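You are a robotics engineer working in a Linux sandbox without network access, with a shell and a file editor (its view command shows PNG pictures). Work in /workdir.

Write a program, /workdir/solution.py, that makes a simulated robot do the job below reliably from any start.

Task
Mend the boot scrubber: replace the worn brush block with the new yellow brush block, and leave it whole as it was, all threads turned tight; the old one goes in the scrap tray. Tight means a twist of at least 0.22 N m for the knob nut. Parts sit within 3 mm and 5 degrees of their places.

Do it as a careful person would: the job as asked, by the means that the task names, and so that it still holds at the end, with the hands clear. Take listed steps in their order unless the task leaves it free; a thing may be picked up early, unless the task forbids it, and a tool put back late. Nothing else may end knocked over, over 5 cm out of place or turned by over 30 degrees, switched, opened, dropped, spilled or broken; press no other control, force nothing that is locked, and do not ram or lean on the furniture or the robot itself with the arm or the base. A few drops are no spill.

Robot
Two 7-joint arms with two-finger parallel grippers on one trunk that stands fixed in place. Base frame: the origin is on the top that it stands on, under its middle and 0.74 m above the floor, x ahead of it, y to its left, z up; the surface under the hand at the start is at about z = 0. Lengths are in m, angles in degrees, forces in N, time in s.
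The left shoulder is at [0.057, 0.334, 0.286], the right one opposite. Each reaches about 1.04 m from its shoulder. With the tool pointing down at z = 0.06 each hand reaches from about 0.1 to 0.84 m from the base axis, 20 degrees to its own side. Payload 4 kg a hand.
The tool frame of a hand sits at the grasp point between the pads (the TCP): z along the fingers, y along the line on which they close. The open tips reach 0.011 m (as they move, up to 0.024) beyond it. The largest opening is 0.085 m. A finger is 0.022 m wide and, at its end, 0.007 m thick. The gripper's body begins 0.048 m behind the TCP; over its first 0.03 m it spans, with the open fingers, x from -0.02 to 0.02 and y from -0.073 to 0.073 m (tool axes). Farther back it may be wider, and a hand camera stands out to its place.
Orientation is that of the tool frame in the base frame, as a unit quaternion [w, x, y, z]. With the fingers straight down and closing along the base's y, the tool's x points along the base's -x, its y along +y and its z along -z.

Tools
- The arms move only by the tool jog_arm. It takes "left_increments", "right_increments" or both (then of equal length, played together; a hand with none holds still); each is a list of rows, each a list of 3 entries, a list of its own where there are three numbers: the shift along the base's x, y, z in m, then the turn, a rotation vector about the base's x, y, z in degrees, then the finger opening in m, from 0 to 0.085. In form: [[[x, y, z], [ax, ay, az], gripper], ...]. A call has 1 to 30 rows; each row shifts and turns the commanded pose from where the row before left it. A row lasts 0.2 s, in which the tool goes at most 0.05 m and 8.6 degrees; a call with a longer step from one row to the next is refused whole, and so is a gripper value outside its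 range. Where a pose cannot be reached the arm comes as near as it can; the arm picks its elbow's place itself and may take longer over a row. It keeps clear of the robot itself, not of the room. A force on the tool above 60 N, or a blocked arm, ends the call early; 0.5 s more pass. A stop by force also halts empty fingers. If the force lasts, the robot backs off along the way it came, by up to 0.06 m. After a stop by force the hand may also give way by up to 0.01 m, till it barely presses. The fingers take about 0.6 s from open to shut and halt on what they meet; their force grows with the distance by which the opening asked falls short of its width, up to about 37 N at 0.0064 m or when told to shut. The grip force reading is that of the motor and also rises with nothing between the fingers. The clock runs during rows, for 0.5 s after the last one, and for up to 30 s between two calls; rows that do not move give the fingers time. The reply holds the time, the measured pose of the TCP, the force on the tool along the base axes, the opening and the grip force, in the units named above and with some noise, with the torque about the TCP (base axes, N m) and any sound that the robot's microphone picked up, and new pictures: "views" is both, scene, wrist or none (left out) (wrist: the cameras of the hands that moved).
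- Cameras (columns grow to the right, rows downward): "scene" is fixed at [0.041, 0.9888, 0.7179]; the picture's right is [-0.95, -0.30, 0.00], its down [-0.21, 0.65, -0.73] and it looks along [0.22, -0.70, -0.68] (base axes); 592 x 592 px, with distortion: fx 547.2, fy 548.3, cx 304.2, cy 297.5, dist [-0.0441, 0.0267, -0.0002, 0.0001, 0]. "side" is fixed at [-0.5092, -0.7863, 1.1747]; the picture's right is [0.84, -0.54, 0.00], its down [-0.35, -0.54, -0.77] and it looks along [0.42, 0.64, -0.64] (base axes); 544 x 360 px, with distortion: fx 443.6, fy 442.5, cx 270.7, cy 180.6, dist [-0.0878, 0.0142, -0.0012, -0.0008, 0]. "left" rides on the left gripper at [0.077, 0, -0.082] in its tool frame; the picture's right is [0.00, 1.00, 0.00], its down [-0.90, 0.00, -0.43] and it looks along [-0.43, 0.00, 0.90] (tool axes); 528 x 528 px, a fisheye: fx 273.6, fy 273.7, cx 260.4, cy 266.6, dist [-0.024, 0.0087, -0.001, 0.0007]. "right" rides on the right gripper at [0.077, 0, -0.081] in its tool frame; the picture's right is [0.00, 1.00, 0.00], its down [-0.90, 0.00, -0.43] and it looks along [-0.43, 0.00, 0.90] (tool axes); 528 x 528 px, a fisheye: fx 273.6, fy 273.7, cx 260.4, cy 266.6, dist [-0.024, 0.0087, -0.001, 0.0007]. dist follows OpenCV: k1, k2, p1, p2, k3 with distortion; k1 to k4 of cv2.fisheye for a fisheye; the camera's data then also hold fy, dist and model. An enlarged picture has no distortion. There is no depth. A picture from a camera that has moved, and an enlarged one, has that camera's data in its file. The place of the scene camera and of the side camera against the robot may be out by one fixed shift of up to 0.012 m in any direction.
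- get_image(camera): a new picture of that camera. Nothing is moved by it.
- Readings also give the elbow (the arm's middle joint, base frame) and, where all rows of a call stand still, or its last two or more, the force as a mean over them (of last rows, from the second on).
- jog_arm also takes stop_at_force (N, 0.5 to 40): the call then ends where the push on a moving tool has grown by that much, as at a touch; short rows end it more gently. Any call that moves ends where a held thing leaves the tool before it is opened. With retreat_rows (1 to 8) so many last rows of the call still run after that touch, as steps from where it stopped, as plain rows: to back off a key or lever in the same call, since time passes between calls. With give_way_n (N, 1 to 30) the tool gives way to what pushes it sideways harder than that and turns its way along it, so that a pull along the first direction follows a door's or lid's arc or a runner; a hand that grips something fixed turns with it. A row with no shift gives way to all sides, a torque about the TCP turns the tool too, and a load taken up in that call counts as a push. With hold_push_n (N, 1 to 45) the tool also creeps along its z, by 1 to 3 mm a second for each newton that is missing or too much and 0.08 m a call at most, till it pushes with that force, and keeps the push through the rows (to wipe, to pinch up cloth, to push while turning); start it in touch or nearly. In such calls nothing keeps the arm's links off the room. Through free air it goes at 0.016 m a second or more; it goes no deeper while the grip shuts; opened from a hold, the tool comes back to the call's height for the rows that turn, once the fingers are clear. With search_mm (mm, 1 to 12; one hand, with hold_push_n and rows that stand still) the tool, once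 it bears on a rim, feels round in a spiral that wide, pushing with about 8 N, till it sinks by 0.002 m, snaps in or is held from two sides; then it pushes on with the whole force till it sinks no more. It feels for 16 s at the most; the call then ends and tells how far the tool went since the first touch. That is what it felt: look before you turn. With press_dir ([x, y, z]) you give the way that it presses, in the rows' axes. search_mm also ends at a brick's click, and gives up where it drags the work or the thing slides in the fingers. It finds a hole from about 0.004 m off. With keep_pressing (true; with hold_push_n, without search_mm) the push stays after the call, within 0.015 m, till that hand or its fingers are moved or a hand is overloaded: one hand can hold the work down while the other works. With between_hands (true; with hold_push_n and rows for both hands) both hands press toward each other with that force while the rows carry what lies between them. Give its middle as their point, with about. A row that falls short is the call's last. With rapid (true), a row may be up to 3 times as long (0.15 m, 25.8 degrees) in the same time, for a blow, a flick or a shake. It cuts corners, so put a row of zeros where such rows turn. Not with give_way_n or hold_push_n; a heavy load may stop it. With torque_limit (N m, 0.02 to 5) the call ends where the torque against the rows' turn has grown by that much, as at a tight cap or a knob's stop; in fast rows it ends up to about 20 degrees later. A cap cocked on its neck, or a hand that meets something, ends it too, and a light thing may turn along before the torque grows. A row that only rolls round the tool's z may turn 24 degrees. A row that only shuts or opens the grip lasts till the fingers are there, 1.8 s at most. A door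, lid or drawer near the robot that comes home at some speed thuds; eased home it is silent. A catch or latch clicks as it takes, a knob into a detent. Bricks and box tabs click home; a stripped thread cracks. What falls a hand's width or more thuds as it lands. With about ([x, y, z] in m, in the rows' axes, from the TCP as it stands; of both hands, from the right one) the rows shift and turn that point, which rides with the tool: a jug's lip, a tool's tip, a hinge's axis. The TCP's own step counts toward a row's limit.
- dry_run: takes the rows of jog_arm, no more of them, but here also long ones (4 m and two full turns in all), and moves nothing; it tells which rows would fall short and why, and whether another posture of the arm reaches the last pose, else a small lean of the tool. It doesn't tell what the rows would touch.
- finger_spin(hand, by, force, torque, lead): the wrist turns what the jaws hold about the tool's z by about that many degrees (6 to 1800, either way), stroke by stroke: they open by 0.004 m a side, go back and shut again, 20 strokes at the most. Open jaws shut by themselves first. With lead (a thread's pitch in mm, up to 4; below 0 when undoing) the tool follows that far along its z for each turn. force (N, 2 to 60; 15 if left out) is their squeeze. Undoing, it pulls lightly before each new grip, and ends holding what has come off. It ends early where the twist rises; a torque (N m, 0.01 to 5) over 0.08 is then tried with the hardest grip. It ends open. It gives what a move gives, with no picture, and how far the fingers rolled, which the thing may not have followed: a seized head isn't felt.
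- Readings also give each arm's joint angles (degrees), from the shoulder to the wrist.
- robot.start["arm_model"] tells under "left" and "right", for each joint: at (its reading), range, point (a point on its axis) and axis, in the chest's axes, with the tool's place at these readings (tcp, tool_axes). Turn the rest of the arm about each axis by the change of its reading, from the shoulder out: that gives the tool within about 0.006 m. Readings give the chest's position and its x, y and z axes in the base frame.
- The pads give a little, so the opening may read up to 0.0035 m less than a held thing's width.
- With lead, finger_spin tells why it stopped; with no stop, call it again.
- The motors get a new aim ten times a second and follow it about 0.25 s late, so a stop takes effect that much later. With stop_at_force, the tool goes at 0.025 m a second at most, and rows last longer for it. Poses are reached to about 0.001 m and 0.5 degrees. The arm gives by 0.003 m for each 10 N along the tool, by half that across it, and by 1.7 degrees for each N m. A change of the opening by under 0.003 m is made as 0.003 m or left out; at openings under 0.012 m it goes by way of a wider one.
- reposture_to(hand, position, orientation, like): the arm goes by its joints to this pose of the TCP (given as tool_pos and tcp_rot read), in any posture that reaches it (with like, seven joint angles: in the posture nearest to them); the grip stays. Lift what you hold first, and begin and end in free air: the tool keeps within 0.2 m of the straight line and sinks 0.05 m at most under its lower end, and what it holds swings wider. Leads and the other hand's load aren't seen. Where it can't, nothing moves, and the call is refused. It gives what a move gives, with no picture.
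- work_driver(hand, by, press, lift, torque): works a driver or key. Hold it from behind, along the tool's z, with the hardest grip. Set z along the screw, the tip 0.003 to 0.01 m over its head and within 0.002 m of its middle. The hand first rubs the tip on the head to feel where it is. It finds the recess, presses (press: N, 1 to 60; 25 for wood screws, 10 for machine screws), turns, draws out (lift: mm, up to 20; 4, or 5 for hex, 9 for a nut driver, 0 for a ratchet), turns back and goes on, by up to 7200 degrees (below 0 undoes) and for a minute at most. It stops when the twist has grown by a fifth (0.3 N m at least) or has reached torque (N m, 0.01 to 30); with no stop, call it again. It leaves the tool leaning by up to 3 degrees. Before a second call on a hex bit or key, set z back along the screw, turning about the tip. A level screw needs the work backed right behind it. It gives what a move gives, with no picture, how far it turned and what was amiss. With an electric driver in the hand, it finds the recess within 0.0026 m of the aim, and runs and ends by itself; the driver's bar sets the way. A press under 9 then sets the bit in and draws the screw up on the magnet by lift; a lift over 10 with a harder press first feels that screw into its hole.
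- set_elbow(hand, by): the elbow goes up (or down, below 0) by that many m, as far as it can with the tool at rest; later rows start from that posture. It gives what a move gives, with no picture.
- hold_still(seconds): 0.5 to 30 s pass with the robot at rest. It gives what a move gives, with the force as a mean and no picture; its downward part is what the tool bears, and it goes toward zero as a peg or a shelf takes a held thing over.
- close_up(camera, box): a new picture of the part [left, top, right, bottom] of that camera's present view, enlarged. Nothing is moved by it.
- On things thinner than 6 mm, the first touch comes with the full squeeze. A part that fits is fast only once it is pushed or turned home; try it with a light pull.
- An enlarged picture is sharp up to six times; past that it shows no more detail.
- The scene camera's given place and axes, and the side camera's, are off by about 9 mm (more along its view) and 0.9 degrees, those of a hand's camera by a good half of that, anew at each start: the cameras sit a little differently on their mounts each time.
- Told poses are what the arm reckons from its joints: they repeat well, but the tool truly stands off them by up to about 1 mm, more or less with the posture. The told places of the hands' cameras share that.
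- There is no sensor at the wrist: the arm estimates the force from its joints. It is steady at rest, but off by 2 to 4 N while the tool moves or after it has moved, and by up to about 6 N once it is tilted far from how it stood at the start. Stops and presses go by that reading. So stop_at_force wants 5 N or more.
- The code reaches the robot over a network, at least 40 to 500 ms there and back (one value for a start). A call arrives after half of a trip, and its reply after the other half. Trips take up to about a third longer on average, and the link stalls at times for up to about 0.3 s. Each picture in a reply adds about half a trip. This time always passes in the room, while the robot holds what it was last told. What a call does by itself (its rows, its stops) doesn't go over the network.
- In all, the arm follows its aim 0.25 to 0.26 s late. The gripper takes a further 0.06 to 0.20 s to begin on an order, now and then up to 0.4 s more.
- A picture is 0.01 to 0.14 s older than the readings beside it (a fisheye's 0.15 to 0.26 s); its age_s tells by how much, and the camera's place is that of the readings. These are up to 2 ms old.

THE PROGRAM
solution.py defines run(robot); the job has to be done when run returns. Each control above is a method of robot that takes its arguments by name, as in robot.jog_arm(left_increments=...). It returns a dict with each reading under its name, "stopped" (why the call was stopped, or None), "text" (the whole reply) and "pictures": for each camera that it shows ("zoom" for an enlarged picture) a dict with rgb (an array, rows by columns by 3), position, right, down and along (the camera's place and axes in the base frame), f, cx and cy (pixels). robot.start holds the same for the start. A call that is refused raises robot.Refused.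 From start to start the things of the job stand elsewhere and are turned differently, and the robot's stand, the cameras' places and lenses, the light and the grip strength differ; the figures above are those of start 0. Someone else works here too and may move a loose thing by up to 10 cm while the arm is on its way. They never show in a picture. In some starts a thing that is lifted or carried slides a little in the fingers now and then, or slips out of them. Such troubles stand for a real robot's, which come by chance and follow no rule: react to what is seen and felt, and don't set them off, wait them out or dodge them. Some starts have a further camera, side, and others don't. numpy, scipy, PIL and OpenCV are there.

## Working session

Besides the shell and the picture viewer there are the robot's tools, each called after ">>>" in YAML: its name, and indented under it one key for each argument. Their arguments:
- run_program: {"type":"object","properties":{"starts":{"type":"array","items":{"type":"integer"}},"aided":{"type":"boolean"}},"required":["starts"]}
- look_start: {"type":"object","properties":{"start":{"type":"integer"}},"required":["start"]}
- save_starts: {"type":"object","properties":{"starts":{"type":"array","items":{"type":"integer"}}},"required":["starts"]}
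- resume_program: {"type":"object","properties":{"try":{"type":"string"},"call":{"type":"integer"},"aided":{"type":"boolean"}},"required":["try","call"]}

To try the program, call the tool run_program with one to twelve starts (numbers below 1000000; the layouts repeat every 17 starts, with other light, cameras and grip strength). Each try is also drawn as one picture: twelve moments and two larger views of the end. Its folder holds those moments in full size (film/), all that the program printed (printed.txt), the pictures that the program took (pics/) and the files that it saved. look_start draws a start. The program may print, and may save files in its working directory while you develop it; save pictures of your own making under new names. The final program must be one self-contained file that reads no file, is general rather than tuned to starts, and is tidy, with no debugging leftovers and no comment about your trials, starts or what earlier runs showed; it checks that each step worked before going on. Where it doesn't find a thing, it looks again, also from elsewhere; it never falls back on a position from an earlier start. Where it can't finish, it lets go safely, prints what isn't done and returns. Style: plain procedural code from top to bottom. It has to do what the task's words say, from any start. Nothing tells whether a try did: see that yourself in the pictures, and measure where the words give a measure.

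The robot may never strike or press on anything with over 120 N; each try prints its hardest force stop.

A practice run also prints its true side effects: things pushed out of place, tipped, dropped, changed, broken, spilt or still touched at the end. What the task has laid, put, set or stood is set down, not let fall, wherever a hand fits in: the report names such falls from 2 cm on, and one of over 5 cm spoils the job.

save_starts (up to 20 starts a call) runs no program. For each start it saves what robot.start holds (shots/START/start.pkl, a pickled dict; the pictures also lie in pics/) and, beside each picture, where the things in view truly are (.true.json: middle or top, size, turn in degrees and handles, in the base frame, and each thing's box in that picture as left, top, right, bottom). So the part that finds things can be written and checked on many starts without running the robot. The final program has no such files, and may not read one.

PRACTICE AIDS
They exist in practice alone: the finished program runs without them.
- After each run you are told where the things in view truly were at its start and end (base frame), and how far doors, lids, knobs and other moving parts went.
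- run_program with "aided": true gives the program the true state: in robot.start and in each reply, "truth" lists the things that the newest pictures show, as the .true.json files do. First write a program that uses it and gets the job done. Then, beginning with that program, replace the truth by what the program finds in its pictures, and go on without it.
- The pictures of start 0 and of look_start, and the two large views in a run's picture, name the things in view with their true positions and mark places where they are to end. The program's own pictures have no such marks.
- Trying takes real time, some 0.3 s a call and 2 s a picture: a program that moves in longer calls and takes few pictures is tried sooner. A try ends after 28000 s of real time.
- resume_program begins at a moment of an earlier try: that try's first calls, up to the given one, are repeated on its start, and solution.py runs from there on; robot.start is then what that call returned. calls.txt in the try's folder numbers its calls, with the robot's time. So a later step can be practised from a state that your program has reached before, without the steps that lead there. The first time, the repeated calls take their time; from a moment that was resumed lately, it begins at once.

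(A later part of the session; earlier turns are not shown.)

```bash
cd /workdir && cat src/a_head.py src/b_plan.py
```

```text
"""Mend the boot scrubber: nuts off, frame off, change the worn brush block, frame on, nuts tight.

Poses are 4 x 4 matrices in the base frame. A thing's own frame lies in the middle of its underside,
with x along its length. Lengths are in m, angles in degrees.
"""
import itertools

import cv2
import numpy as np
from scipy import ndimage
from scipy.optimize import least_squares
from scipy.spatial.transform import Rotation

# The parts.
SIZE = {"base": (0.300, 0.170, 0.007), "block": (0.180, 0.050, 0.044), "frame": (0.276, 0.132, 0.046),
        "nut": (0.033, 0.033, 0.032), "tray": (0.240, 0.140, 0.035)}
KIND = {"base": "base", "tray": "tray", "frame": "frame", "worn block": "block", "new block": "block",
        "first nut": "nut", "second nut": "nut"}
STUD_X, STUD_TOP = 0.122, 0.041
SEAT_Y, SEAT_Z, FRAME_Z, NUT_Z, TRAY_FLOOR = 0.039, 0.007, 0.025, 0.029, 0.004
PITCH, THREAD = 0.00125, 0.0075
TIGHT = 0.50

# How each kind is gripped: its width there, the height of the pads on it, the opening round it.
WIDTH = {"block": 0.050, "frame": 0.008, "nut": 0.033}
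PAD_Z = {"block": 0.014, "frame": 0.038, "nut": 0.024}
OPENING = {"block": 0.062, "frame": 0.026, "nut": 0.046}
WIDE = 0.085

# The robot.
HANDS = ("left", "right")
SIDE = {"left": 1, "right": -1}
WRIST = 0.3095
UPPER_ARM, FOREARM = 0.4208, 0.3144
NEAREST, FARTHEST = 0.252, 0.727
HAND_BALLS = np.array([[0, 0.045, -0.06, 0.025], [0, -0.045, -0.06, 0.025], [0, 0, -0.11, 0.047],
                       [0, 0, -0.17, 0.05], [0, 0, -0.24, 0.05], [0, 0, -0.31, 0.06],
                       [0.085, 0, -0.097, 0.025], [-0.052, 0, -0.10, 0.03],
                       [0.06, 0.03, -0.16, 0.028], [0.06, -0.03, -0.16, 0.028]])
MAST = [((0, 0, 0), (0, 0, 0.04), 0.05), ((-0.085, 0, 0.115), (0.05, 0, 0.115), 0.028),
        ((-0.01, 0, 0.12), (-0.2, 0, 0.9), 0.018)]
HIGH = 0.37

# The map of the bench.
CELL = 0.004
MAP_X, MAP_Y = np.arange(-0.16, 1.06, CELL), np.arange(-1.0, 1.0, CELL)
TALL = 0.28

now = {}        # the newest readings
aim = {}        # hand -> commanded pose
jaws = {}       # hand -> commanded opening
shoulder = {}   # hand -> place of its shoulder
things = {}     # name -> pose where it last rested
held = {}       # hand -> (name, pose of the tool in that thing's frame)
fitted = set()  # names of the parts that are on the scrubber
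room = {}       # maps of the bench


class Trouble(Exception):
    """A step did not work."""


# ---------------------------------------------------------------- poses

def wrap(angle, period=360):
    return (angle + period / 2) % period - period / 2


def make_pose(position=(0, 0, 0), turn=(0, 0, 0)):
    pose = np.eye(4)
    pose[:3, :3] = cv2.Rodrigues(np.radians(np.array(turn, float)))[0]
    pose[:3, 3] = position
    return pose


def flat(x=0.0, y=0.0, z=0.0, yaw=0.0):
    return make_pose((x, y, z), (0, 0, yaw))


def inverse(pose):
    return np.linalg.inv(pose)


def apply(pose, points):
    return np.asarray(points, float) @ pose[:3, :3].T + pose[:3, 3]


def raised(pose, by):
    return flat(z=by) @ pose


def turn_of(pose):
    return Rotation.from_matrix(pose[:3, :3]).as_rotvec(degrees=True)


def yaw_of(pose):
    return np.degrees(np.arctan2(pose[1, 0], pose[0, 0]))


def tilt_of(pose):
    return np.degrees(np.arccos(np.clip(pose[2, 2], -1, 1)))


def apart(a, b):
    return np.linalg.norm(a[:2, 3] - b[:2, 3])


def tool_pose(hand):
    w, x, y, z = now[hand + "_tcp_rot"]
    return make_pose(now[hand + "_tool_pos"], Rotation.from_quat([x, y, z, w]).as_rotvec(degrees=True))


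DOWN = make_pose(turn=(180, 0, 0))


def grip_on(kind, yaw=0.0, lean=0.0, along=0.0):
    """The tool's pose in the frame of a thing that it grips. It leans about the line on which it closes."""
    tips = 0.0243 - 0.057 + np.sqrt(0.057 ** 2 - (WIDTH[kind] / 2 - 0.0063) ** 2)
    corner = 0.011 * abs(np.sin(np.radians(lean))) - 0.01 * (1 - np.cos(np.radians(lean)))
    pads = flat(along, 0, PAD_Z[kind] + (0 if kind == "nut" else corner), yaw)
    return pads @ DOWN @ make_pose(turn=(0, lean, 0)) @ flat(z=0.01 - tips)


def place_of(name):
    """Where a part belongs on the scrubber. The base's y points to the side of the worn block."""
    local = {"first nut": flat(STUD_X, 0, NUT_Z), "second nut": flat(-STUD_X, 0, NUT_Z), "frame": flat(z=FRAME_Z),
             "worn block": flat(0, SEAT_Y, SEAT_Z), "new block": flat(0, SEAT_Y, SEAT_Z)}
    return things["base"] @ local[name]


# ---------------------------------------------------------------- reach and room

def arm_state(hand, pose):
    """A tool pose as bearing and radius of the wrist, height, roll against the bearing, and tilt."""
    wrist = pose[:3, 3] - WRIST * pose[:3, 2] - shoulder[hand]
    bearing = np.degrees(np.arctan2(wrist[1], wrist[0]))
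    yaw = np.degrees(np.arctan2(pose[0, 1], -pose[1, 1]))
    tilt = turn_of(inverse(flat(yaw=yaw) @ DOWN) @ pose)
    return np.array([bearing, np.hypot(wrist[0], wrist[1]), pose[2, 3], wrap(yaw - bearing), *tilt])


def state_pose(hand, state):
    bearing, radius, height, roll = state[:4]
    pose = flat(yaw=bearing + roll) @ DOWN @ make_pose(turn=state[4:])
    wrist = shoulder[hand][:2] + radius * np.array([np.cos(np.radians(bearing)), np.sin(np.radians(bearing))])
    pose[:3, 3] = [*(wrist + WRIST * pose[:2, 2]), height]
    return pose


def on_map(layer, points):
    points = np.asarray(points)
    rows = np.clip(np.rint((points[..., 0] - MAP_X[0]) / CELL).astype(int), 0, len(MAP_X) - 1)
    columns = np.clip(np.rint((points[..., 1] - MAP_Y[0]) / CELL).astype(int), 0, len(MAP_Y) - 1)
    return layer[rows, columns]


def hand_room(hand, pose):
    """The gap between the hand and the tall things: the mast, the arms' feet and what stands on the bench."""
    centres, radii = apply(pose, HAND_BALLS[:, :3]), HAND_BALLS[:, 3]
    return (tall_gap(hand, centres) - radii).min()


def tall_gap(hand, points):
    gap = np.hypot(on_map(room["to tall"], points), np.maximum(points[:, 2] - TALL, 0))
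    feet = [((*shoulder[h][:2], 0), (*shoulder[h][:2], 0.3 if h == hand else 0.7), 0.052) for h in HANDS]
    for start, end, radius in MAST + feet:
        start, axis = np.array(start), np.subtract(end, start)
        share = np.clip((points - start) @ axis / (axis @ axis), 0, 1)
        gap = np.minimum(gap, np.linalg.norm(points - start - share[:, None] * axis, axis=1) - radius)
    return gap


def low_gap(points, without=()):
    """The distance of points from the things of the job."""
    boxes = [(pose, SIZE[KIND[name]]) for name, pose in things.items() if name not in without]
    if "base" in things:
        boxes += [(things["base"], (0.184, 0.132, 0.052)), (things["base"], (0.26, 0.02, STUD_TOP))]
    gap = np.full(len(points), 1.0)
    for pose, size in boxes:
        half = np.array(size) / 2
        outside = np.abs(apply(inverse(pose), points) - [0, 0, half[2]]) - half
        gap = np.minimum(gap, np.linalg.norm(np.maximum(outside, 0), axis=1))
    return gap


def underside(kind):
    length, width, _ = SIZE[kind]
    return np.array([(x, y, 0) for x in np.linspace(-length / 2, length / 2, int(length / 0.025) + 2)
                     for y in np.linspace(-width / 2, width / 2, int(width / 0.025) + 2)])


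def strain(hand, pose):
    """How awkward a tool pose is for an arm; infinite where it cannot go there."""
    wrist = pose[:3, 3] - WRIST * pose[:3, 2] - shoulder[hand]
    stretch = np.linalg.norm(wrist)
    bearing = np.degrees(np.arctan2(wrist[1], wrist[0]))
    roll = abs(wrap(np.degrees(np.arctan2(pose[0, 1], -pose[1, 1])) - bearing))
    if not NEAREST < stretch < FARTHEST or np.hypot(wrist[0], wrist[1]) < 0.16 or abs(bearing) > 125 or roll > 150:
        return np.inf
    gap = hand_room(hand, pose)
    if gap < 0.006:
        return np.inf
    return (max(0, 0.03 - gap) * 120 + max(0, 0.28 - stretch) * 40 + max(0, stretch - 0.68) * 30
            + (roll / 110) ** 4)


def column_strain(hand, pose, height):
    """The strain of coming down on a pose from above."""
    low = strain(hand, pose)
    return low if low == np.inf else max(low, *(strain(hand, raised(pose, height * s)) for s in (0.5, 1)))


def route(hand, goal):
    """Poses that lead round the arm's foot to the goal, no higher than the things on the way ask for."""
    first, last = arm_state(hand, aim[hand]), arm_state(hand, goal)
    span = now[hand + "_grip_width"] / 2 + 0.01
    low_points, without = np.array([(x, y, 0.024) for x in (-0.011, 0.011) for y in (-span, 0, span)]), ()
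    if hand in held:
        name, grip = held[hand]
        low_points, without = np.vstack([low_points, apply(inverse(grip), underside(KIND[name]))]), (name,)

    def gaps(pose):
        points = apply(pose, low_points)
        return np.array([min(hand_room(hand, pose), tall_gap(hand, points).min()), low_gap(points, without).min()])

    at_ends = np.minimum(gaps(aim[hand]), gaps(goal)) - 0.002
    needed, wanted = np.minimum([0.008, 0.015], at_ends), min(0.035, at_ends[0])
    change = np.abs(last - first)
    count = int(max(np.radians(change[0]) * max(first[1], last[1]) / 0.02, change[1] / 0.02, change[3:].max() / 8)) + 2
    shares = np.linspace(0, 1, count)
    middle = np.sqrt(np.abs(np.sin(np.pi * shares)))
    ways = itertools.product((0, 0.02, 0.04, 0.06, 0.09, 0.13, 0.2, 0.28, 0.34),
                             (0, -0.04, 0.04, -0.08, 0.08, -0.14, 0.14, -0.22, 0.22), (0, 1))
    best = (np.inf, None)
    for cost, lift, bulge, unroll in sorted((2 * a + abs(b) + 0.1 * c, a, b, c) for a, b, c in ways):
        if cost >= best[0]:
            break
        states = first + shares[:, None] * (last - first)
        states[:, 1] += bulge * middle
        ceiling = (shoulder[hand][2] - WRIST * np.cos(np.radians(states[:, 5]))
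                   + np.sqrt(np.maximum(FARTHEST ** 2 - states[:, 1] ** 2, 0)))
        states[:, 2] = np.minimum(np.maximum(states[:, 2], min(first[2], last[2]) + lift), ceiling)
        states[:, 3] *= 1 - unroll * middle
        poses, tightest = [], wanted
        for state in states:
            pose = state_pose(hand, state)
            stretch = np.linalg.norm(pose[:3, 3] - WRIST * pose[:3, 2] - shoulder[hand])
            if not NEAREST - 0.004 < stretch < FARTHEST + 0.003 or state[1] < 0.15 or ((gap := gaps(pose)) < needed).any():
                break
            poses.append(pose)
            tightest = min(tightest, gap[0])
        else:
            best = min(best, (cost + 8 * (wanted - tightest), poses), key=lambda way: way[0])
    if best[1] is None:
        raise Trouble(f"no free way for the {hand} hand")
    return best[1] + [goal]


def grips(kind):
    """The ways to grip a kind of thing, each with what it costs."""
    yaws = range(0, 360, 30) if kind == "nut" else (0, 180)
    alongs = {"nut": (0,), "frame": (0,), "block": (0, -0.02, 0.02, -0.038, 0.038)}[kind]
    return [(abs(lean) / 6 + abs(along) * 70, grip_on(kind, yaw, lean, along))
            for yaw in yaws for lean in (0, -8, 8, -15, 15, -22, 22, -30, 30) for along in alongs]


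def ways_to_take(name, goals=()):
    """(hand, grip) pairs that take a thing where it lies and reach one of the goals with it, best first."""
    ways = []
    for hand in HANDS:
        for cost, grip in grips(KIND[name]):
            cost += column_strain(hand, things[name] @ grip, 0.08)
            if goals and cost < np.inf:
                cost += min(column_strain(hand, goal @ grip, 0.06) for goal in goals)
            if cost < np.inf:
                ways.append((cost + 0.3 * is_resting(hand), hand, grip))
    return [way[1:] for way in sorted(ways, key=lambda way: way[0])]


def free_spot(name, hand, grip, for_both=False):
    """A bare place on the bench, near the thing, where this hand can set it down."""
    kind, source = KIND[name], things[name]
    spots = np.array([(x, y, 0) for x in np.arange(0.08, 0.8, 0.02) for y in np.arange(-0.8, 0.8, 0.02)])
    radii = {h: np.linalg.norm(spots[:, :2] - shoulder[h][:2], axis=1) for h in HANDS}
    costs = 10 * np.linalg.norm(spots[:, :2] - source[:2, 3], axis=1)
    for h in HANDS if for_both else (hand,):
        costs += (200 if for_both else 20) * np.maximum(0, np.abs(radii[h] - 0.47) - 0.15)
    costs += 30 * np.maximum(0, 0.22 - spots[:, 0])
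    usable = (on_map(room["to foreign"], spots) > SIZE[kind][1] / 2 + 0.02) & (low_gap(spots, (name,)) > 0.04)
    outline, best = underside(kind), (np.inf, None)
    for index in sorted(np.flatnonzero(usable), key=costs.__getitem__):
        if costs[index] > best[0]:
            break
        for turn in (0, -20, 20, -45, 45, -70, 70, -90, 90, -120, 120):
            spot = flat(*spots[index], yaw_of(source) + turn)
            points = apply(spot, outline)
            margin = min(on_map(room["to foreign"], points).min(), low_gap(points, (name,)).min(),
                         tall_gap(hand, points + [0, 0, 0.1]).min())
            if margin > (0.035 if kind == "nut" else 0.02):
                cost = (costs[index] + abs(turn) / 200 + 60 * max(0, 0.04 - margin)
                        + column_strain(hand, spot @ grip, 0.12))
                if cost < best[0]:
                    best = (cost, spot)
    return best[1]


def sector(name):
    """(hand, lean, lowest yaw, highest yaw) of the strokes that turn a nut on its stud."""
    axis, best = flat(*place_of(name)[:3, 3]), (np.inf, None)
    for hand, lean in itertools.product(HANDS, (0, -8, 8, -15, 15, -22, 22, -30, 30)):
        yaws = arm_state(hand, axis @ DOWN)[0] + np.arange(-150, 151, 15)
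        strains = [column_strain(hand, axis @ grip_on("nut", yaw, lean), 0.05) for yaw in yaws]
        for low, high in itertools.combinations(range(len(yaws)), 2):
            if 3 <= high - low <= 14:
                cost = abs(lean) / 4 + max(strains[low:high + 1]) + 60 / (high - low)
                if cost < best[0]:
                    best = (cost, (hand, lean, yaws[low], yaws[high]))
    if best[1] is None:
        raise Trouble(f"no hand can turn the {name}")
    return best[1]
```

```bash
cd /workdir && cat src/c_move.py src/x_aided.py src/z_dev.py
```

```text
# ---------------------------------------------------------------- moving

def rows_through(start, poses, opening, step, turn):
    """Rows for jog_arm that lead in straight pieces through the poses."""
    rows = []
    for pose in poses:
        shift, spin = pose[:3, 3] - start[:3, 3], turn_of(pose @ inverse(start))
        count = int(np.ceil(max(np.linalg.norm(shift) / step, np.linalg.norm(spin) / turn) - 1e-4))
        rows += [[(shift / count).tolist(), (spin / count).tolist(), float(opening)] for _ in range(count)]
        start = pose
    return rows


def follow(robot, hand, poses, step=0.03, turn=8.5, **limits):
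    """Move through the poses. Returns whether it got to the end; only a move with limits may stop short."""
    rows = rows_through(aim[hand], poses, jaws[hand], step, turn)
    for first in range(0, len(rows), 30):
        reply = robot.jog_arm(**{hand + "_increments": rows[first:first + 30]}, **limits)
        now.update(reply)
        fell_short = "short by" in reply["text"]
        if reply["stopped"] or fell_short:
            aim[hand] = tool_pose(hand)
            if fell_short or not limits:
                raise Trouble(f"the {hand} hand stopped: {reply['stopped'] or 'out of reach'}")
            return False
    aim[hand] = poses[-1]
    return True


def set_jaws(robot, hand, opening):
    jaws[hand] = opening
    now.update(robot.jog_arm(**{hand + "_increments": [[[0, 0, 0], [0, 0, 0], float(opening)]]}))


def rest_pose(hand):
    return state_pose(hand, [75 * SIDE[hand], 0.33, HIGH, 0, 0, 0, 0])


def is_resting(hand):
    return np.linalg.norm(aim[hand][:3, 3] - rest_pose(hand)[:3, 3]) < 0.02


def rest(robot, hand):
    if not is_resting(hand):
        follow(robot, hand, route(hand, rest_pose(hand)), step=0.045)


def travel(robot, hand, goal):
    """Take one hand to a pose in free air, with the other one out of its way."""
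    rest(robot, HANDS[1 - HANDS.index(hand)])
    follow(robot, hand, route(hand, goal))


def unfold(robot, hand):
    """Raise an arm and bring it to its rest with the elbow up and the wrist in the middle of its range."""
    follow(robot, hand, [raised(aim[hand], max(0.0, HIGH - aim[hand][2, 3]))])
    pose = rest_pose(hand)
    wrist = pose[:3, 3] + [0, 0, WRIST] - shoulder[hand]
    stretch = np.linalg.norm(wrist)
    elbow = np.degrees(np.arccos((stretch ** 2 - UPPER_ARM ** 2 - FOREARM ** 2) / (2 * UPPER_ARM * FOREARM)))
    upper = np.degrees(np.arccos(wrist[2] / stretch)
                       - np.arccos((UPPER_ARM ** 2 + stretch ** 2 - FOREARM ** 2) / (2 * UPPER_ARM * stretch)))
    joints = [-SIDE[hand] * arm_state(hand, pose)[0], upper, 0, elbow, 0, 180 - upper - elbow, 0]
    x, y, z, w = Rotation.from_matrix(pose[:3, :3]).as_quat().tolist()
    now.update(robot.reposture_to(hand=hand, position=pose[:3, 3].tolist(), orientation=[w, x, y, z],
                                  like=[float(angle) for angle in joints]))
    aim[hand] = tool_pose(hand) if now["stopped"] else pose


def lower(robot, hand, goal, beyond=0.003):
    """Go straight down to a pose and a little beyond, till something is felt. Returns the height left."""
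    line = aim[hand]
    if not follow(robot, hand, [raised(goal, -beyond)], step=0.003, stop_at_force=6):
        aim[hand] = raised(goal, aim[hand][2, 3] - goal[2, 3])
    return tool_pose(hand)[2, 3] - goal[2, 3]


# ---- aided job
def true_list(label):
    return [t for t in now['truth'] if t['name']==label]
def true_pose(name, near):
    if "MOCK" in __import__("os").environ: return None
    label={'first nut':'knob nut','second nut':'knob nut','frame':'clamp frame','worn block':'worn brush block','new block':'yellow brush block'}[name]
    c=true_list(label)
    if name=='new block': c=[t for t in c if np.linalg.norm(np.array(t['centre'][:2])-apply(things['base'],[0,-SEAT_Y,0])[:2])>0.01 or t['centre'][2]>0.035]
    if not c: return None
    t=min(c,key=lambda t:np.linalg.norm(np.array(t['centre'][:2])-near[:2,3]))
    yaw=yaw_of(near) if 'nut' in name else yaw_of(near)+wrap(t['yaw']-yaw_of(near),180)
    return flat(t['centre'][0],t['centre'][1],t['centre'][2]-SIZE[KIND[name]][2]/2,yaw),t['tilt']
def snap(robot,hand,label):
    LOG['label']=label
    now.update(robot.get_image(camera=hand))
def see(robot,hand,name,label):
    snap(robot,hand,label+' '+name)
    r=true_pose(name,things[name])
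    if r is None: return False
    p,tilt=r
    if apart(p,things[name])>0.0015 or abs(wrap(yaw_of(p)-yaw_of(things[name])))>1.2 or tilt>3:
        d=apart(p,things[name]); print('MOVED',name,label,round(d,4),'tilt',tilt,now['time_s']); things[name]=p
        return d>0.01
    return False
def see_held(robot,hand,label):
    name,grip=held[hand]
    snap(robot,hand,'held '+label+' '+name)
    exp=tool_pose(hand)@inverse(grip)
    r=true_pose(name,exp)
    if r: print('  held',label,name,((inverse(exp)@r[0])[:3,3]*1000).round(1),'tilt',r[1],'w',now[hand+'_grip_width'],now['time_s'])
    if now[hand+'_grip_width']<WIDTH[KIND[name]]*0.4: raise Trouble('lost '+name)
def survey(robot):
    seen={}
    for hand in HANDS:
        for b,r in ((75,0.33),(20,0.40),(-22,0.56),(-62,0.33)):
            travel(robot,hand,state_pose(hand,[b*SIDE[hand],r,HIGH,0,0,0,0]))
            snap(robot,hand,'survey')
            for t in now['truth']: seen[(t['name'],tuple(t.get('centre',t.get('top'))))]=t
    T=list(seen.values())
    g=lambda n:[t for t in T if t['name']==n]
    a,b=[np.array(t['centre'][:2]) for t in g('knob nut')][-2:]
    base=flat(*(a+b)/2,0,np.degrees(np.arctan2(*(a-b)[::-1])))
    if apply(inverse(base),g('worn brush block')[-1]['centre'])[1]<0: base=base@flat(yaw=180)
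    things['base']=base
    for n in ('first nut','second nut','frame','worn block'): things[n]=place_of(n)
    t=[t for t in g('yellow brush block') if t['centre'][2]<0.025][-1]; things['new block']=flat(*t['centre'][:2],0,t['yaw'])
    t=g('scrap tray')[-1]; things['tray']=flat(*t.get('centre',t.get('top'))[:2],0,t['yaw'])
    P=np.stack([*np.meshgrid(MAP_X,MAP_Y,indexing='ij'),np.zeros((len(MAP_X),len(MAP_Y)))],-1)
    def foot(ts):
        m=np.zeros(P.shape[:2],bool)
        for t in ts: m|=(np.abs(apply(inverse(flat(*t['centre'][:2],0,t['yaw'])),P)[...,:2])<np.array(t['size'][:2])/2).all(-1)
        return m
    tall=foot(g('leaflet'))
    room['to tall']=ndimage.distance_transform_edt(~tall)*CELL
    side=things['tray'][0,3]>0.6
    off=(np.abs(P[...,1]-0.045)>0.375) if side else (P[...,0]>0.68)
    room['to foreign']=ndimage.distance_transform_edt(~(tall|off|foot(g('repair log book'))))*CELL
def over(robot,hand,name,grip):
    kind=KIND[name]
    h=next(h for h in (0.14,0.11,0.08,0.05) if strain(hand,raised(things[name]@grip,h))<np.inf)
    jaws[hand]=WIDE
    travel(robot,hand,raised(things[name]@grip,h))
    if see(robot,hand,name,'high'): return False
    jaws[hand]=OPENING[kind]
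    follow(robot,hand,[raised(things[name]@grip,SIZE[kind][2]-PAD_Z[kind]+0.022)])
    if see(robot,hand,name,'low'): return False
    follow(robot,hand,[raised(things[name]@grip,SIZE[kind][2]-PAD_Z[kind]+0.018)])
    left=lower(robot,hand,things[name]@grip,0)
    if left>0.002: print('  descent stopped',name,left,now[hand+'_contact_force'])
    return True
def take(robot,name,goals=()):
    for _ in range(3):
        ways=ways_to_take(name,goals); direct=bool(ways)
        hand,grip=(ways or ways_to_take(name))[0]
        print('take',name,hand,arm_state(hand,things[name]@grip)[[1,3,5]].round(2).tolist(),grip[0,3].round(3),direct,now['time_s'])
        if over(robot,hand,name,grip): break
    set_jaws(robot,hand,0); held[hand]=(name,inverse(things[name])@aim[hand])
    see_held(robot,hand,'gripped')
    ok=follow(robot,hand,[raised(aim[hand],0.02)],step=0.005,stop_at_force=15)
    print('  lift',ok,now[hand+'_contact_force'])
    if not ok: raise Trouble('stuck')
    follow(robot,hand,[raised(aim[hand],0.045 if name=='worn block' else 0.025)])
    see_held(robot,hand,'lifted')
    return hand,direct
def put(robot,hand,goal,hover):
    name,grip=held[hand];kind=KIND[name]
    travel(robot,hand,raised(goal@grip,hover))
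    see_held(robot,hand,'hover')
    if hover>0.03:
        follow(robot,hand,[raised(goal@grip,0.02)],step=0.005,stop_at_force=8); see_held(robot,hand,'near')
    left=lower(robot,hand,goal@grip)
    print('  put',name,'left',round(left,4),now[hand+'_contact_force'],now['time_s'])
    see_held(robot,hand,'down')
    set_jaws(robot,hand,OPENING[kind]); del held[hand]; things[name]=goal
    follow(robot,hand,[raised(aim[hand],0.06)],step=0.015)
    jaws[hand]=WIDE
    h=next(h for h in (0.07,0.04,0.01,0.001) if h<0.002 or strain(hand,raised(aim[hand],h))<np.inf)
    follow(robot,hand,[raised(aim[hand],h)])
    see(robot,hand,name,'after')
def set_aside(robot,hand,both=False):
    name,grip=held[hand]
    spot=free_spot(name,hand,grip,both); print('spot',spot[:2,3].round(2))
    put(robot,hand,spot,0.02)
def bring(robot,name,goals):
    for _ in range(2):
        hand,direct=take(robot,name,goals)
        if direct: break
        set_aside(robot,hand,True)
    return hand,min(goals,key=lambda g:column_strain(hand,g@held[hand][1],0.06))
def spin(robot,hand,axis,by,rise,turn=None,**limits):
    start=aim[hand]
    rolls=start[2,2]<-0.99999 and apart(start,axis)<1e-4
    turn=turn or (20 if rolls else 8)
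    n=int(np.ceil(abs(by)/turn))
    poses=[axis@flat(z=rise*s,yaw=by*s)@inverse(axis)@start for s in np.arange(1,n+1)/n]
    ok=follow(robot,hand,poses,turn=turn+0.1,**limits)
    if ok: return by
    done=wrap(yaw_of(aim[hand]@inverse(start))-by/2)+by/2
    aim[hand]=axis@flat(z=rise*done/by,yaw=done)@inverse(axis)@start
    return done
def undo(robot,name):
    hand,lean,lo,hi=sector(name); print('undo',name,hand,lean,lo,hi,now['time_s'])
    axis=things[name]=flat(*place_of(name)[:3,3])
    over(robot,hand,name,grip_on('nut',(lo+hi)/2,lean))
    yaw=(lo+hi)/2; total=0
    for i in range(60):
        spin(robot,hand,axis,lo-yaw,0); yaw=lo
        if i==0: snap(robot,hand,'round '+name)
        set_jaws(robot,hand,0)
        d=spin(robot,hand,axis,hi-lo,PITCH*(hi-lo)/360,torque_limit=0.9); total+=d; yaw+=d
        if d!=hi-lo: print('  torque stop',total,now[hand+'_torque'])
        if total>5.6*360:
            z0=tool_pose(hand)[2,3];a=aim[hand];f0=now[hand+'_contact_force'][2]
            follow(robot,hand,[raised(a,0.004)],step=0.002)
            print('  pull',round(total),round(tool_pose(hand)[2,3]-z0,4),f0,now[hand+'_contact_force'][2])
            if tool_pose(hand)[2,3]-z0>0.0028 and now[hand+'_contact_force'][2]-f0>-3.5: break
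            follow(robot,hand,[a])
        set_jaws(robot,hand,OPENING['nut'])
        if i==0: snap(robot,hand,'round '+name)
    held[hand]=(name,inverse(raised(axis,THREAD+0.004))@aim[hand])
    ok=follow(robot,hand,[raised(aim[hand],0.015)],step=0.005,stop_at_force=10)
    if not ok: raise Trouble('nut stuck')
    see_held(robot,hand,'lifted')
    set_aside(robot,hand)
def do_up(robot,name):
    hand,lean,lo,hi=sector(name); print('do up',name,hand,lean,lo,hi,now['time_s'])
    axis=flat(*place_of(name)[:3,3])
    for _ in range(3):
        things[name]=flat(*things[name][:3,3])
        y=min(range(0,360,15),key=lambda y:column_strain(hand,things[name]@grip_on('nut',y,lean),0.08)+abs(wrap(y-hi))/200)
        grip=grip_on('nut',y,lean)
        if over(robot,hand,name,grip): break
    set_jaws(robot,hand,0); held[hand]=(name,grip_on('nut',hi,lean)); see_held(robot,hand,'gripped')
    follow(robot,hand,[raised(aim[hand],0.02)])
    top=raised(axis,THREAD)@held[hand][1]
    travel(robot,hand,raised(top,0.02)); see_held(robot,hand,'hover')
    left=lower(robot,hand,top); print('  on stud',round(left,4),now[hand+'_contact_force'])
    see_held(robot,hand,'down')
    follow(robot,hand,[raised(aim[hand],-0.0015)])
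    total=0;yaw=hi
    for i in range(60):
        slow=total+hi-lo>5.3*360
        d=spin(robot,hand,axis,lo-hi,PITCH*(lo-hi)/360,turn=5 if slow else None,torque_limit=0.35 if slow else 0.5); total-=d; yaw+=d
        tz=now[hand+'_torque'][2]
        if i<2 or d!=lo-hi: print('  stroke',round(total),tz,[(t['centre'][2],round(wrap(t['yaw']-yaw_of(things['base']),180))) for t in true_list('knob nut')])
        if d!=lo-hi and total>1500:
            for k in range(8):
                if now[hand+'_torque'][2]>0.6: break
                spin(robot,hand,axis,-3,0,turn=3)
                print('   ',now[hand+'_torque'][2],[round(wrap(t['yaw']-yaw_of(things['base']),180)) for t in true_list('knob nut')])
            break
        set_jaws(robot,hand,OPENING['nut']); held.pop(hand,None)
        if i==0: snap(robot,hand,'started '+name)
        spin(robot,hand,axis,hi-yaw,0.0015 if i==0 else 0); yaw=hi
        set_jaws(robot,hand,0)
    set_jaws(robot,hand,OPENING['nut']); print('   released',now[hand+'_torque'][2]); things[name]=axis
    snap(robot,hand,'tight '+name)
    follow(robot,hand,[raised(aim[hand],0.05)],step=0.015)
def run(robot):
    now.update(robot.start)
    for hand in HANDS:
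        aim[hand],jaws[hand]=tool_pose(hand),WIDE
        shoulder[hand]=np.array([*robot.start['arm_model'][hand]['point'][0][:2],0])+now['chest position']
    room['to tall']=np.zeros((len(MAP_X),len(MAP_Y)))
    for hand in HANDS: unfold(robot,hand)
    survey(robot)
    try:
        for n in ('first nut','second nut'): undo(robot,n)
        hand,_=take(robot,'frame'); set_aside(robot,hand)
        hand,goal=bring(robot,'worn block',[things['tray']@flat(z=TRAY_FLOOR,yaw=y) for y in (0,180)]); put(robot,hand,goal,0.05)
        hand,goal=bring(robot,'new block',[place_of('new block')@flat(yaw=y) for y in (0,180)]); put(robot,hand,goal,0.06)
        hand,goal=bring(robot,'frame',[place_of('frame')]); put(robot,hand,goal,0.045)
        for n in ('second nut','first nut'): do_up(robot,n)
        for hand in HANDS: rest(robot,hand)
    except Trouble as e:
        print('TROUBLE',e,now['time_s'],now['text'][-400:])


LOG={'label':'','calls':[]}
_run=run
class _Spy:
    def __init__(s,r): s.r=r; s.start=r.start; s.Refused=r.Refused
    def __getattr__(s,n):
        f=getattr(s.r,n)
        def g(**k):
            import traceback
            r=f(**k)
            e={a:b for a,b in r.items() if a not in('pictures','text')}
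            e['call']=n; e['label']=LOG['label']; e['args']={a:(b if 'incr' not in a else len(b)) for a,b in k.items()}
            e['stack']=[x.name for x in traceback.extract_stack()[:-1]][-7:]
            e['extra']=[l for l in r['text'].split('\n') if not l.startswith(('left_','right_','chest','time_s','left joints','right joints'))]
            if r.get('pictures'):
                e['now']={a:b for a,b in now.items() if a.startswith(('left_','right_','time_s'))}
                e['things']=dict(things); e['held']=dict(held); e['aim']=dict(aim); e['fitted']=set(fitted)
                e['mount']=dict(globals().get('mount',{}))
                e['pics']={c:{a:(b if a!='rgb' else cv2.imencode('.png',b)[1].tobytes()) for a,b in p.items()} for c,p in r['pictures'].items()}
            LOG['calls'].append(e)
            return r
        return g
def run(robot):
    import pickle,io,contextlib,traceback
    out=io.StringIO()
    try:
        with contextlib.redirect_stdout(out): _run(_Spy(robot))
    except Exception:
        out.write(traceback.format_exc())
        raise
    finally:
        pickle.dump(LOG['calls'],open('log.pkl','wb')); open('out.txt','w').write(out.getvalue())
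        print(out.getvalue()[-160:])
```

```bash
cd /workdir && for s in 32 18; do echo == $s; cat runs/007_start$s/out.txt | cut -c1-150 | grep -v '^right_\|^chest\|^left' ; done
```

```text
== 32
undo first nut right 15 61.62416174697128 136.62416174697128 55.9
  pull 2025 0.0 3.2 -4.3
  pull 2100 0.0 2.1 -3.1
  pull 2175 0.0023 3.2 -0.2
  pull 2250 0.0035 2.8 0.0
  held lifted first nut [ 1.7 -0.3  7.4] tilt 0 w 0.0323 312.1
spot [0.36 0.08]
  held hover first nut [ 1.5 -0.9  7. ] tilt 3 w 0.0323 316.3
  put first nut left 0.0294 [0.3, 0.7, 2.4] 317.8
  held down first nut [1.3 0.  7.5] tilt 3 w 0.0323 317.8
MOVED first nut after 0.1096 tilt 180 321.7
undo second nut right 0 -35.30504135850347 174.69495864149653 321.7
MOVED second nut high 0.18 tilt 180 324.9
  pull 2100 0.0036 0.5 0.2
  held lifted second nut [189.7   0.2 -49.1] tilt 180 w 0.0 419.0
TROUBLE lost second nut 419.0 taken
== 18
undo first nut left 0 -140.1223123522579 69.8776876477421 57.4
  pull 2100 0.0 -3.8 -11.5
  pull 2310 0.0035 -0.9 -2.2
  held lifted first nut [-0.6  0.4 -1.9] tilt 0 w 0.0329 192.6
spot [ 0.56 -0.02]
  held hover first nut [-0.  -1.9 -1.2] tilt 0 w 0.0329 194.9
  put first nut left 0.0021 [-1.0, -0.2, 4.6] 197.5
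  held down first nut [-1.1  0.1 -2.1] tilt 0 w 0.0329 197.5
undo second nut left 0 -157.71246283269417 52.28753716730582 202.1
  descent stopped second nut 0.002120057061369987 [1.0, -0.4, 0.7]
  pull 2100 0.0 -2.7 -14.7
  pull 2310 0.0036 -0.9 -1.4
  held lifted second nut [-1.1 -0.1 -5.7] tilt 0 w 0.0331 316.5
spot [0.36 0.22]
  held hover second nut [-1.9 -1.  -6.5] tilt 0 w 0.0331 319.6
  put second nut left 0.0062 [-0.9, -0.2, 1.1] 322.3
  held down second nut [-1.6 -0.2 -6.2] tilt 0 w 0.0331 322.3
MOVED second nut after 0.0022 tilt 0 326.5
take frame left [0.4, 28.31, -0.0] 0.0 True 326.5
  held gripped frame [-0.8  1.2  0.1] tilt 0 w 0.0079 336.0
  lift True [-0.3, -0.6, -3.4]
  held lifted frame [0.4 0.9 0.3] tilt 0 w 0.0079 338.6
spot [0.56 0.26]
  held hover frame [-0.3  0.1 -0.1] tilt 0 w 0.0079 343.8
  put frame left 0.0003 [-0.8, -0.1, -1.7] 346.9
  held down frame [-0.1  0.6 -0.3] tilt 0 w 0.0079 346.9
take worn block left [0.34, 26.12, 8.0] -0.002 True 351.1
  held gripped worn block [0.  1.  0.9] tilt 0 w 0.0499 363.5
  lift True [0.5, -0.2, -3.3]
  held lifted worn block [0.4 0.7 0.6] tilt 0 w 0.0499 366.4
  held hover worn block [-0.5  1.  -0. ] tilt 0 w 0.0499 371.4
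  held near worn block [0.1 1.  0.5] tilt 0 w 0.0499 373.5
  put worn block left -0.0003 [-0.5, 0.3, 2.6] 376.4
  held down worn block [0.4 0.5 0.3] tilt 0 w 0.0499 376.4
take new block right [0.44, 4.16, 8.0] -0.002 True 380.5
  held gripped new block [ 0.  -0.4  0.2] tilt 0 w 0.0499 420.1
  lift True [-1.0, -0.3, -2.8]
  held lifted new block [ 0.6 -0.   0.2] tilt 0 w 0.0499 422.8
  held hover new block [-0.2 -0.2  0.6] tilt 0 w 0.0499 426.9
  held near new block [-0.1  0.1  0.7] tilt 0 w 0.0499 429.4
  put new block left -0.0003 [-1.3, 0.9, -1.3] 432.3
  held down new block [0.2 0.3 0.3] tilt 0 w 0.0499 432.3
take frame left [0.5, 14.66, -0.0] 0.0 True 436.4
  held gripped frame [-0.6  1.2  0.6] tilt 0 w 0.0079 468.6
  lift True [-0.4, -0.9, -3.4]
  held lifted frame [0.2 0.5 0.5] tilt 0 w 0.0079 471.3
  held hover frame [0.2 1.1 1.1] tilt 0 w 0.0079 476.0
  held near frame [0.1 0.5 0.3] tilt 0 w 0.0079 477.9
  put frame left -0.0005 [0.3, 0.1, -1.3] 480.8
  held down frame [0.2 1.3 0.5] tilt 0 w 0.0079 480.8
do up second nut left 0 -157.71246283269417 52.28753716730582 485.1
  held gripped second nut [-0.7  0.6 -0.3] tilt 0 w 0.0331 494.9
  held hover second nut [0.9 2.4 0.7] tilt 7 w 0.0331 498.8
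  on stud 0.005 [-0.5, 0.5, 0.2]
  held down second nut [0.5 2.4 0.5] tilt 7 w 0.0331 501.3
  stroke 210 0.04 [(0.016, -71), (0.058, -53)]
  stroke 420 0.09 [(0.016, -71), (0.016, -56)]
   released 0.05
do up first nut left 0 -140.1223123522579 69.8776876477421 1446.2
  descent stopped first nut 0.03382005706136998 [-1.1, -0.3, 0.3]
  held gripped first nut [ -1.   -0.2 -33.8] tilt 0 w 0.0 1457.2
TROUBLE lost first nut 1457.2 taken
```

View /workdir/runs/007_start32/film.png

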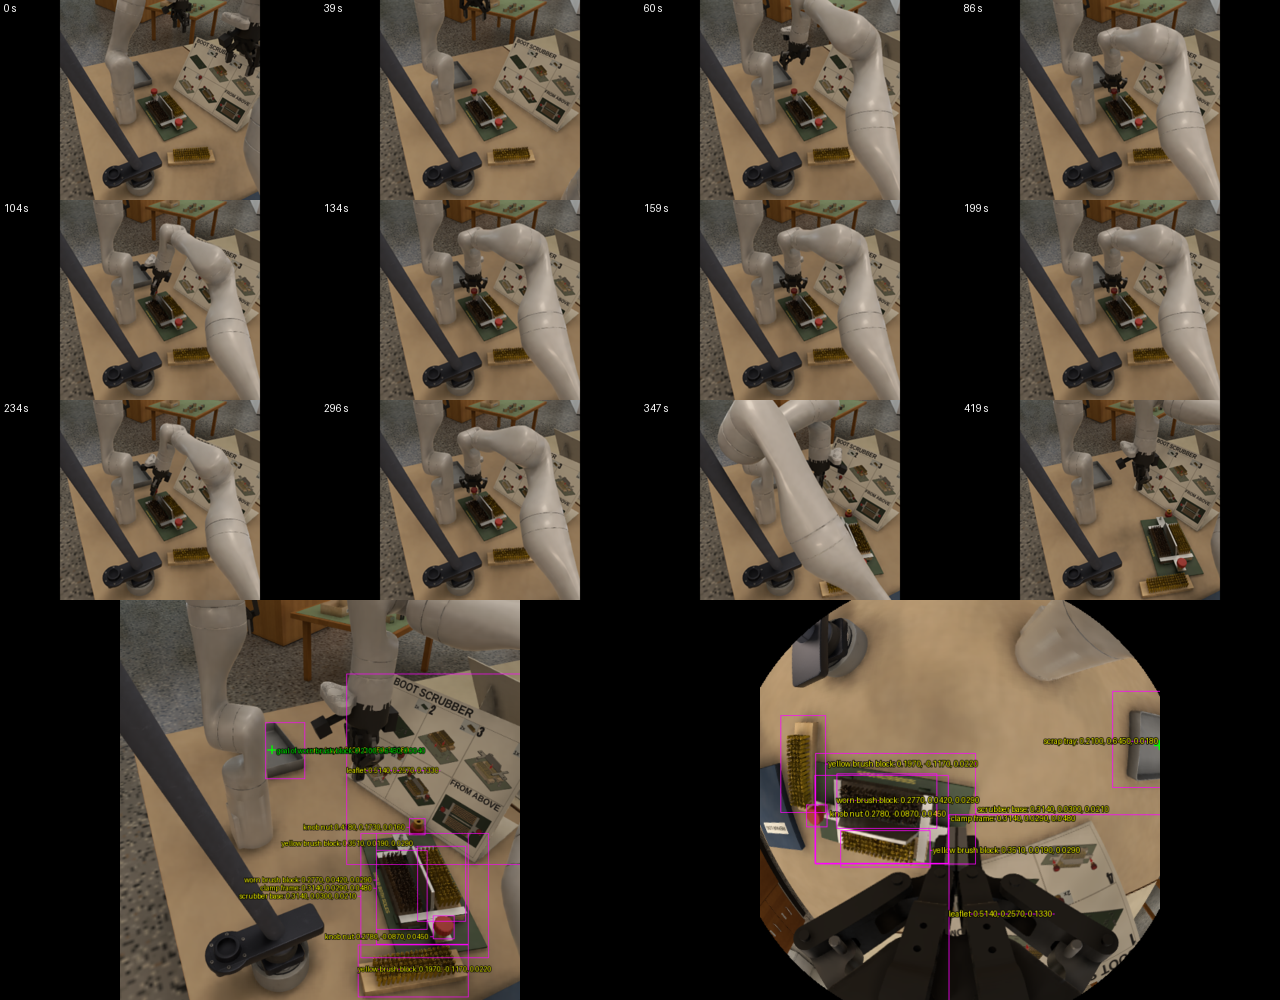

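```bash
cd /workdir && cat > tools/lg.py <<'EOF'
import pickle,sys,numpy as np,cv2
def load(r): return pickle.load(open(f'/workdir/runs/{r}/log.pkl','rb'))
def rgb(p): return cv2.imdecode(np.frombuffer(p['rgb'],np.uint8),cv2.IMREAD_UNCHANGED)
def hand_of(e):
    a=e['args']
    for h in('left','right'):
        if h+'_increments' in a or a.get('hand')==h or a.get('camera')==h: return h
    return 'left'
if __name__=='__main__':
    L=load(sys.argv[1]); t0,t1=map(float,sys.argv[2:4]); names=sys.argv[4:]
    for i,e in enumerate(L):
        if t0<=e.get('time_s',-1)<=t1:
            h=hand_of(e); n=e if h+'_tool_pos' in e else e['now']
            a={k.replace('_increments','').replace('stop_at_force','saf').replace('torque_limit','tl'):v for k,v in e['args'].items()}
            print(i,e['time_s'],e['stack'][-1] if e['stack'][-1]!='follow' else e['stack'][-2],a,n[h+'_tool_pos'],n[h+'_contact_force'],n[h+'_torque'][2],n[h+'_grip_width'],(e.get('stopped') or '')[:40],
              [(t.get('centre',t.get('top')),t['yaw'],t['tilt']) for t in e.get('truth',[]) if any(x in t['name'] for x in names)])
EOF
python3 tools/lg.py 007_start32 300 325 nut | cut -c1-260; python3 - <<'EOF'
import sys; sys.path.insert(0,'/workdir/tools')
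from lg import *
L=load('007_start32'); print(set(t['name'] for e in L for t in e.get('truth',[])))
EOF
```

```text
146 300.7 spin {'right': 10, 'tl': 0.9} [0.2352, 0.3956, 0.0672] [0.8, -0.6, 3.2] -0.01 0.0333  [([0.234, 0.398, 0.052], -70.0, 0), ([0.239, 0.154, 0.045], -89.0, 0)]
147 301.7 undo {'right': 2} [0.2349, 0.3953, 0.0695] [0.0, -0.1, -0.2] -0.06 0.0333  [([0.233, 0.397, 0.055], -70.0, 0), ([0.239, 0.154, 0.045], -89.0, 0)]
148 302.5 undo {'right': 1} [0.2346, 0.3956, 0.0671] [-0.2, -0.5, 1.4] -0.02 0.0333  [([0.233, 0.398, 0.052], -69.0, 0), ([0.239, 0.154, 0.045], -89.0, 0)]
149 303.7 set_jaws {'right': 1} [0.235, 0.3955, 0.0659] [0.2, -0.1, 0.0] -0.02 0.0462  [([0.234, 0.398, 0.052], -69.0, 0), ([0.239, 0.154, 0.045], -89.0, 0)]
150 306.3 spin {'right': 10} [0.2312, 0.3949, 0.0661] [0.2, -1.2, -0.3] -0.04 0.0462  [([0.234, 0.398, 0.052], -69.0, 0), ([0.239, 0.154, 0.045], -89.0, 0)]
151 307.3 set_jaws {'right': 1} [0.2313, 0.3949, 0.0665] [0.7, -1.6, -0.1] -0.02 0.0323  [([0.234, 0.398, 0.052], -69.0, 0), ([0.239, 0.154, 0.045], -89.0, 0)]
152 309.9 spin {'right': 10, 'tl': 0.9} [0.2348, 0.3952, 0.0665] [0.2, -0.3, 2.8] -0.09 0.0323  [([0.233, 0.398, 0.052], 6.0, 0), ([0.239, 0.154, 0.045], -89.0, 0)]
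153 310.9 undo {'right': 2} [0.2354, 0.3957, 0.07] [0.3, -0.6, 0.0] -0.16 0.0323  [([0.234, 0.398, 0.056], 5.0, 0), ([0.239, 0.154, 0.045], -89.0, 0)]
154 312.1 undo {'right': 3, 'saf': 10} [0.2349, 0.3958, 0.0848] [-0.8, -0.1, 0.7] -0.31 0.0323  [([0.234, 0.398, 0.071], 5.0, 0), ([0.239, 0.154, 0.045], -89.0, 0)]
156 316.3 travel {'right': 16} [0.3607, 0.0957, 0.0691] [0.4, 23.1, 24.6] -0.82 0.0323  [([0.361, 0.099, 0.055], -40.0, 3), ([0.278, -0.087, 0.045], -107.0, 0)]
158 317.8 lower {'right': 8, 'saf': 6} [0.3613, 0.0959, 0.0666] [0.3, 0.7, 2.4] -0.15 0.0323 stopped in row 4 (right hand): the force [([0.362, 0.1, 0.053], -41.0, 3), ([0.278, -0.087, 0.045], -107.0, 0)]
160 319.0 set_jaws {'right': 1} [0.3634, 0.0972, 0.0661] [4.1, 2.2, 1.7] -0.11 0.0459  [([0.416, 0.174, 0.016], -44.0, 179), ([0.278, -0.087, 0.045], -107.0, 0)]
161 320.4 put {'right': 4} [0.3618, 0.096, 0.1267] [-0.1, -1.8, 0.7] -0.15 0.0459  [([0.418, 0.173, 0.016], -40.0, 180), ([0.278, -0.087, 0.045], -107.0, 0)]
162 321.7 put {'right': 3} [0.3618, 0.0962, 0.1962] [0.4, -0.9, -0.4] -0.02 0.0853  [([0.418, 0.173, 0.016], -40.0, 180), ([0.278, -0.087, 0.045], -107.0, 0)]
164 324.9 travel {'right': 11} [0.2398, 0.1733, 0.2057] [-0.5, 0.0, 0.6] 0.07 0.0853  [([0.418, 0.173, 0.016], -40.0, 180), ([0.278, -0.087, 0.045], -107.0, 0)]
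{'scrap tray', 'worn brush block', 'leaflet', 'yellow brush block', 'scrubber base', 'clamp frame', 'repair log book', 'knob nut'}
```

```bash
cd /workdir && sed -n '30,33p' runs/007_start32/calls.txt | cut -c1-400; python3 - <<'EOF'
import sys; sys.path.insert(0,'/workdir/tools')
from lg import *
from scipy.spatial.transform import Rotation as R
for r in ('007_start32','007_start24'):
  L=load(r); print(r)
  for i,e in enumerate(L):
    if 'aim' in e:
        h=hand_of(e); n=e['now']; w,x,y,z=n[h+'_tcp_rot']
        dr=R.from_matrix(R.from_quat([x,y,z,w]).as_matrix()@e['aim'][h][:3,:3].T).as_rotvec(degrees=True)
        if 'high' in e['label'] or 'survey' in e['label'] or 'hover' in e['label']:
            print(i,h,e['label'],((n[h+'_tool_pos']-e['aim'][h][:3,3])*1000).round(1),dr.round(1))
EOF
```

```text
30 72.3 s jog_arm
31 74.2 s jog_arm
32 74.3 s get_image
33 77.1 s jog_arm
007_start32
4 left survey [-0.1  0.3 -0.1] [-0.1 -0.1 -0.1]
6 left survey [-0.6 -0.1 -0.7] [0.2 0.2 0. ]
8 left survey [-0.  -0.1  0.1] [ 0.1  0.1 -0.1]
10 left survey [-0.5  0.6 -0.1] [ 0.  -0.  -0.1]
13 right survey [ 0.1 -0.2 -0.1] [-0.2 -0.   0.2]
15 right survey [ 0.1  0.3 -0.4] [-0.1  0.4  0.1]
17 right survey [-0.   0.5  0. ] [-0.2  0.2 -0.1]
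19 right survey [-0.1 -0.6 -0.2] [ 0.1 -0.5  0.1]
21 right high first nut [-0.3  0.5 -0.2] [-0.1  0.  -0.2]
157 right held hover first nut [ 0.6 19.2 11.9] [ 3.   0.2 -0.9]
165 right high second nut [ 0.8 19.3 -0.7] [ 3.  -1.1 -1.1]
007_start24
4 left survey [-0.   0.1  0.4] [-0.2  0.  -0.2]
6 left survey [ 0.1 -0.8  0.1] [ 0.3  0.2 -0.2]
8 left survey [-0.1  0.1 -0.3] [0.1 0.1 0.2]
10 left survey [-0.7  0.1 -0.3] [-0.1 -0.4 -0. ]
13 right survey [-0.   0.5  0. ] [ 0.1 -0.1 -0. ]
15 right survey [0.1 0.1 0. ] [-0.2  0.2 -0.1]
17 right survey [-1.   0.2 -0.4] [-0.   0.1  0. ]
19 right survey [-0.3 -0.1 -0.5] [-0.1 -0.3 -0.2]
24 left high first nut [-1.1  0.7 -0.8] [-0.   0.2  0. ]
80 left held hover first nut [-0.9  0.5  3.6] [-0.   0.1  0.2]
89 left high second nut [-0.7 -0.1 -1.4] [ 0.2 -0.1  0.2]
157 left held hover second nut [-0.5 -0.1  3.3] [ 0. -0. -0.]
165 left high frame [-0.9  0.7 -0.4] [-0.1  0.1  0. ]
177 left held hover frame [-1.6 -0.  -0.9] [ 0.3 -0.  -0.1]
187 right high worn block [-1.1 -0.5 -0.3] [-0.1 -0.1  0. ]
198 right held hover worn block [-0.4 -0.6  0.3] [ 0.  -0.2 -0.3]
209 right high new block [-0.3 -0.9 -1.9] [ 0.2  0.1 -0.4]
220 right held hover new block [-1.1 -0.3 -1.5] [-0.2  0.1 -0.5]
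232 left high frame [-1.4  0.6 -0.8] [-0.4  0.2  0.1]
244 left held hover frame [-0.4  0.4 -1.8] [-0.3  0.  -0.3]
254 left high second nut [-0.   0.6 -1. ] [-0.   0.3 -0. ]
263 left held hover second nut [-0.6  0.6 -1.2] [-0.2 -0.1 -0.3]
341 left high first nut [ 0.8  0.2 -0.2] [ 0.  -0.4  0.4]
350 left held hover first nut [-0.  -0.  -0.6] [ 0.2 -0.5  0.4]
```

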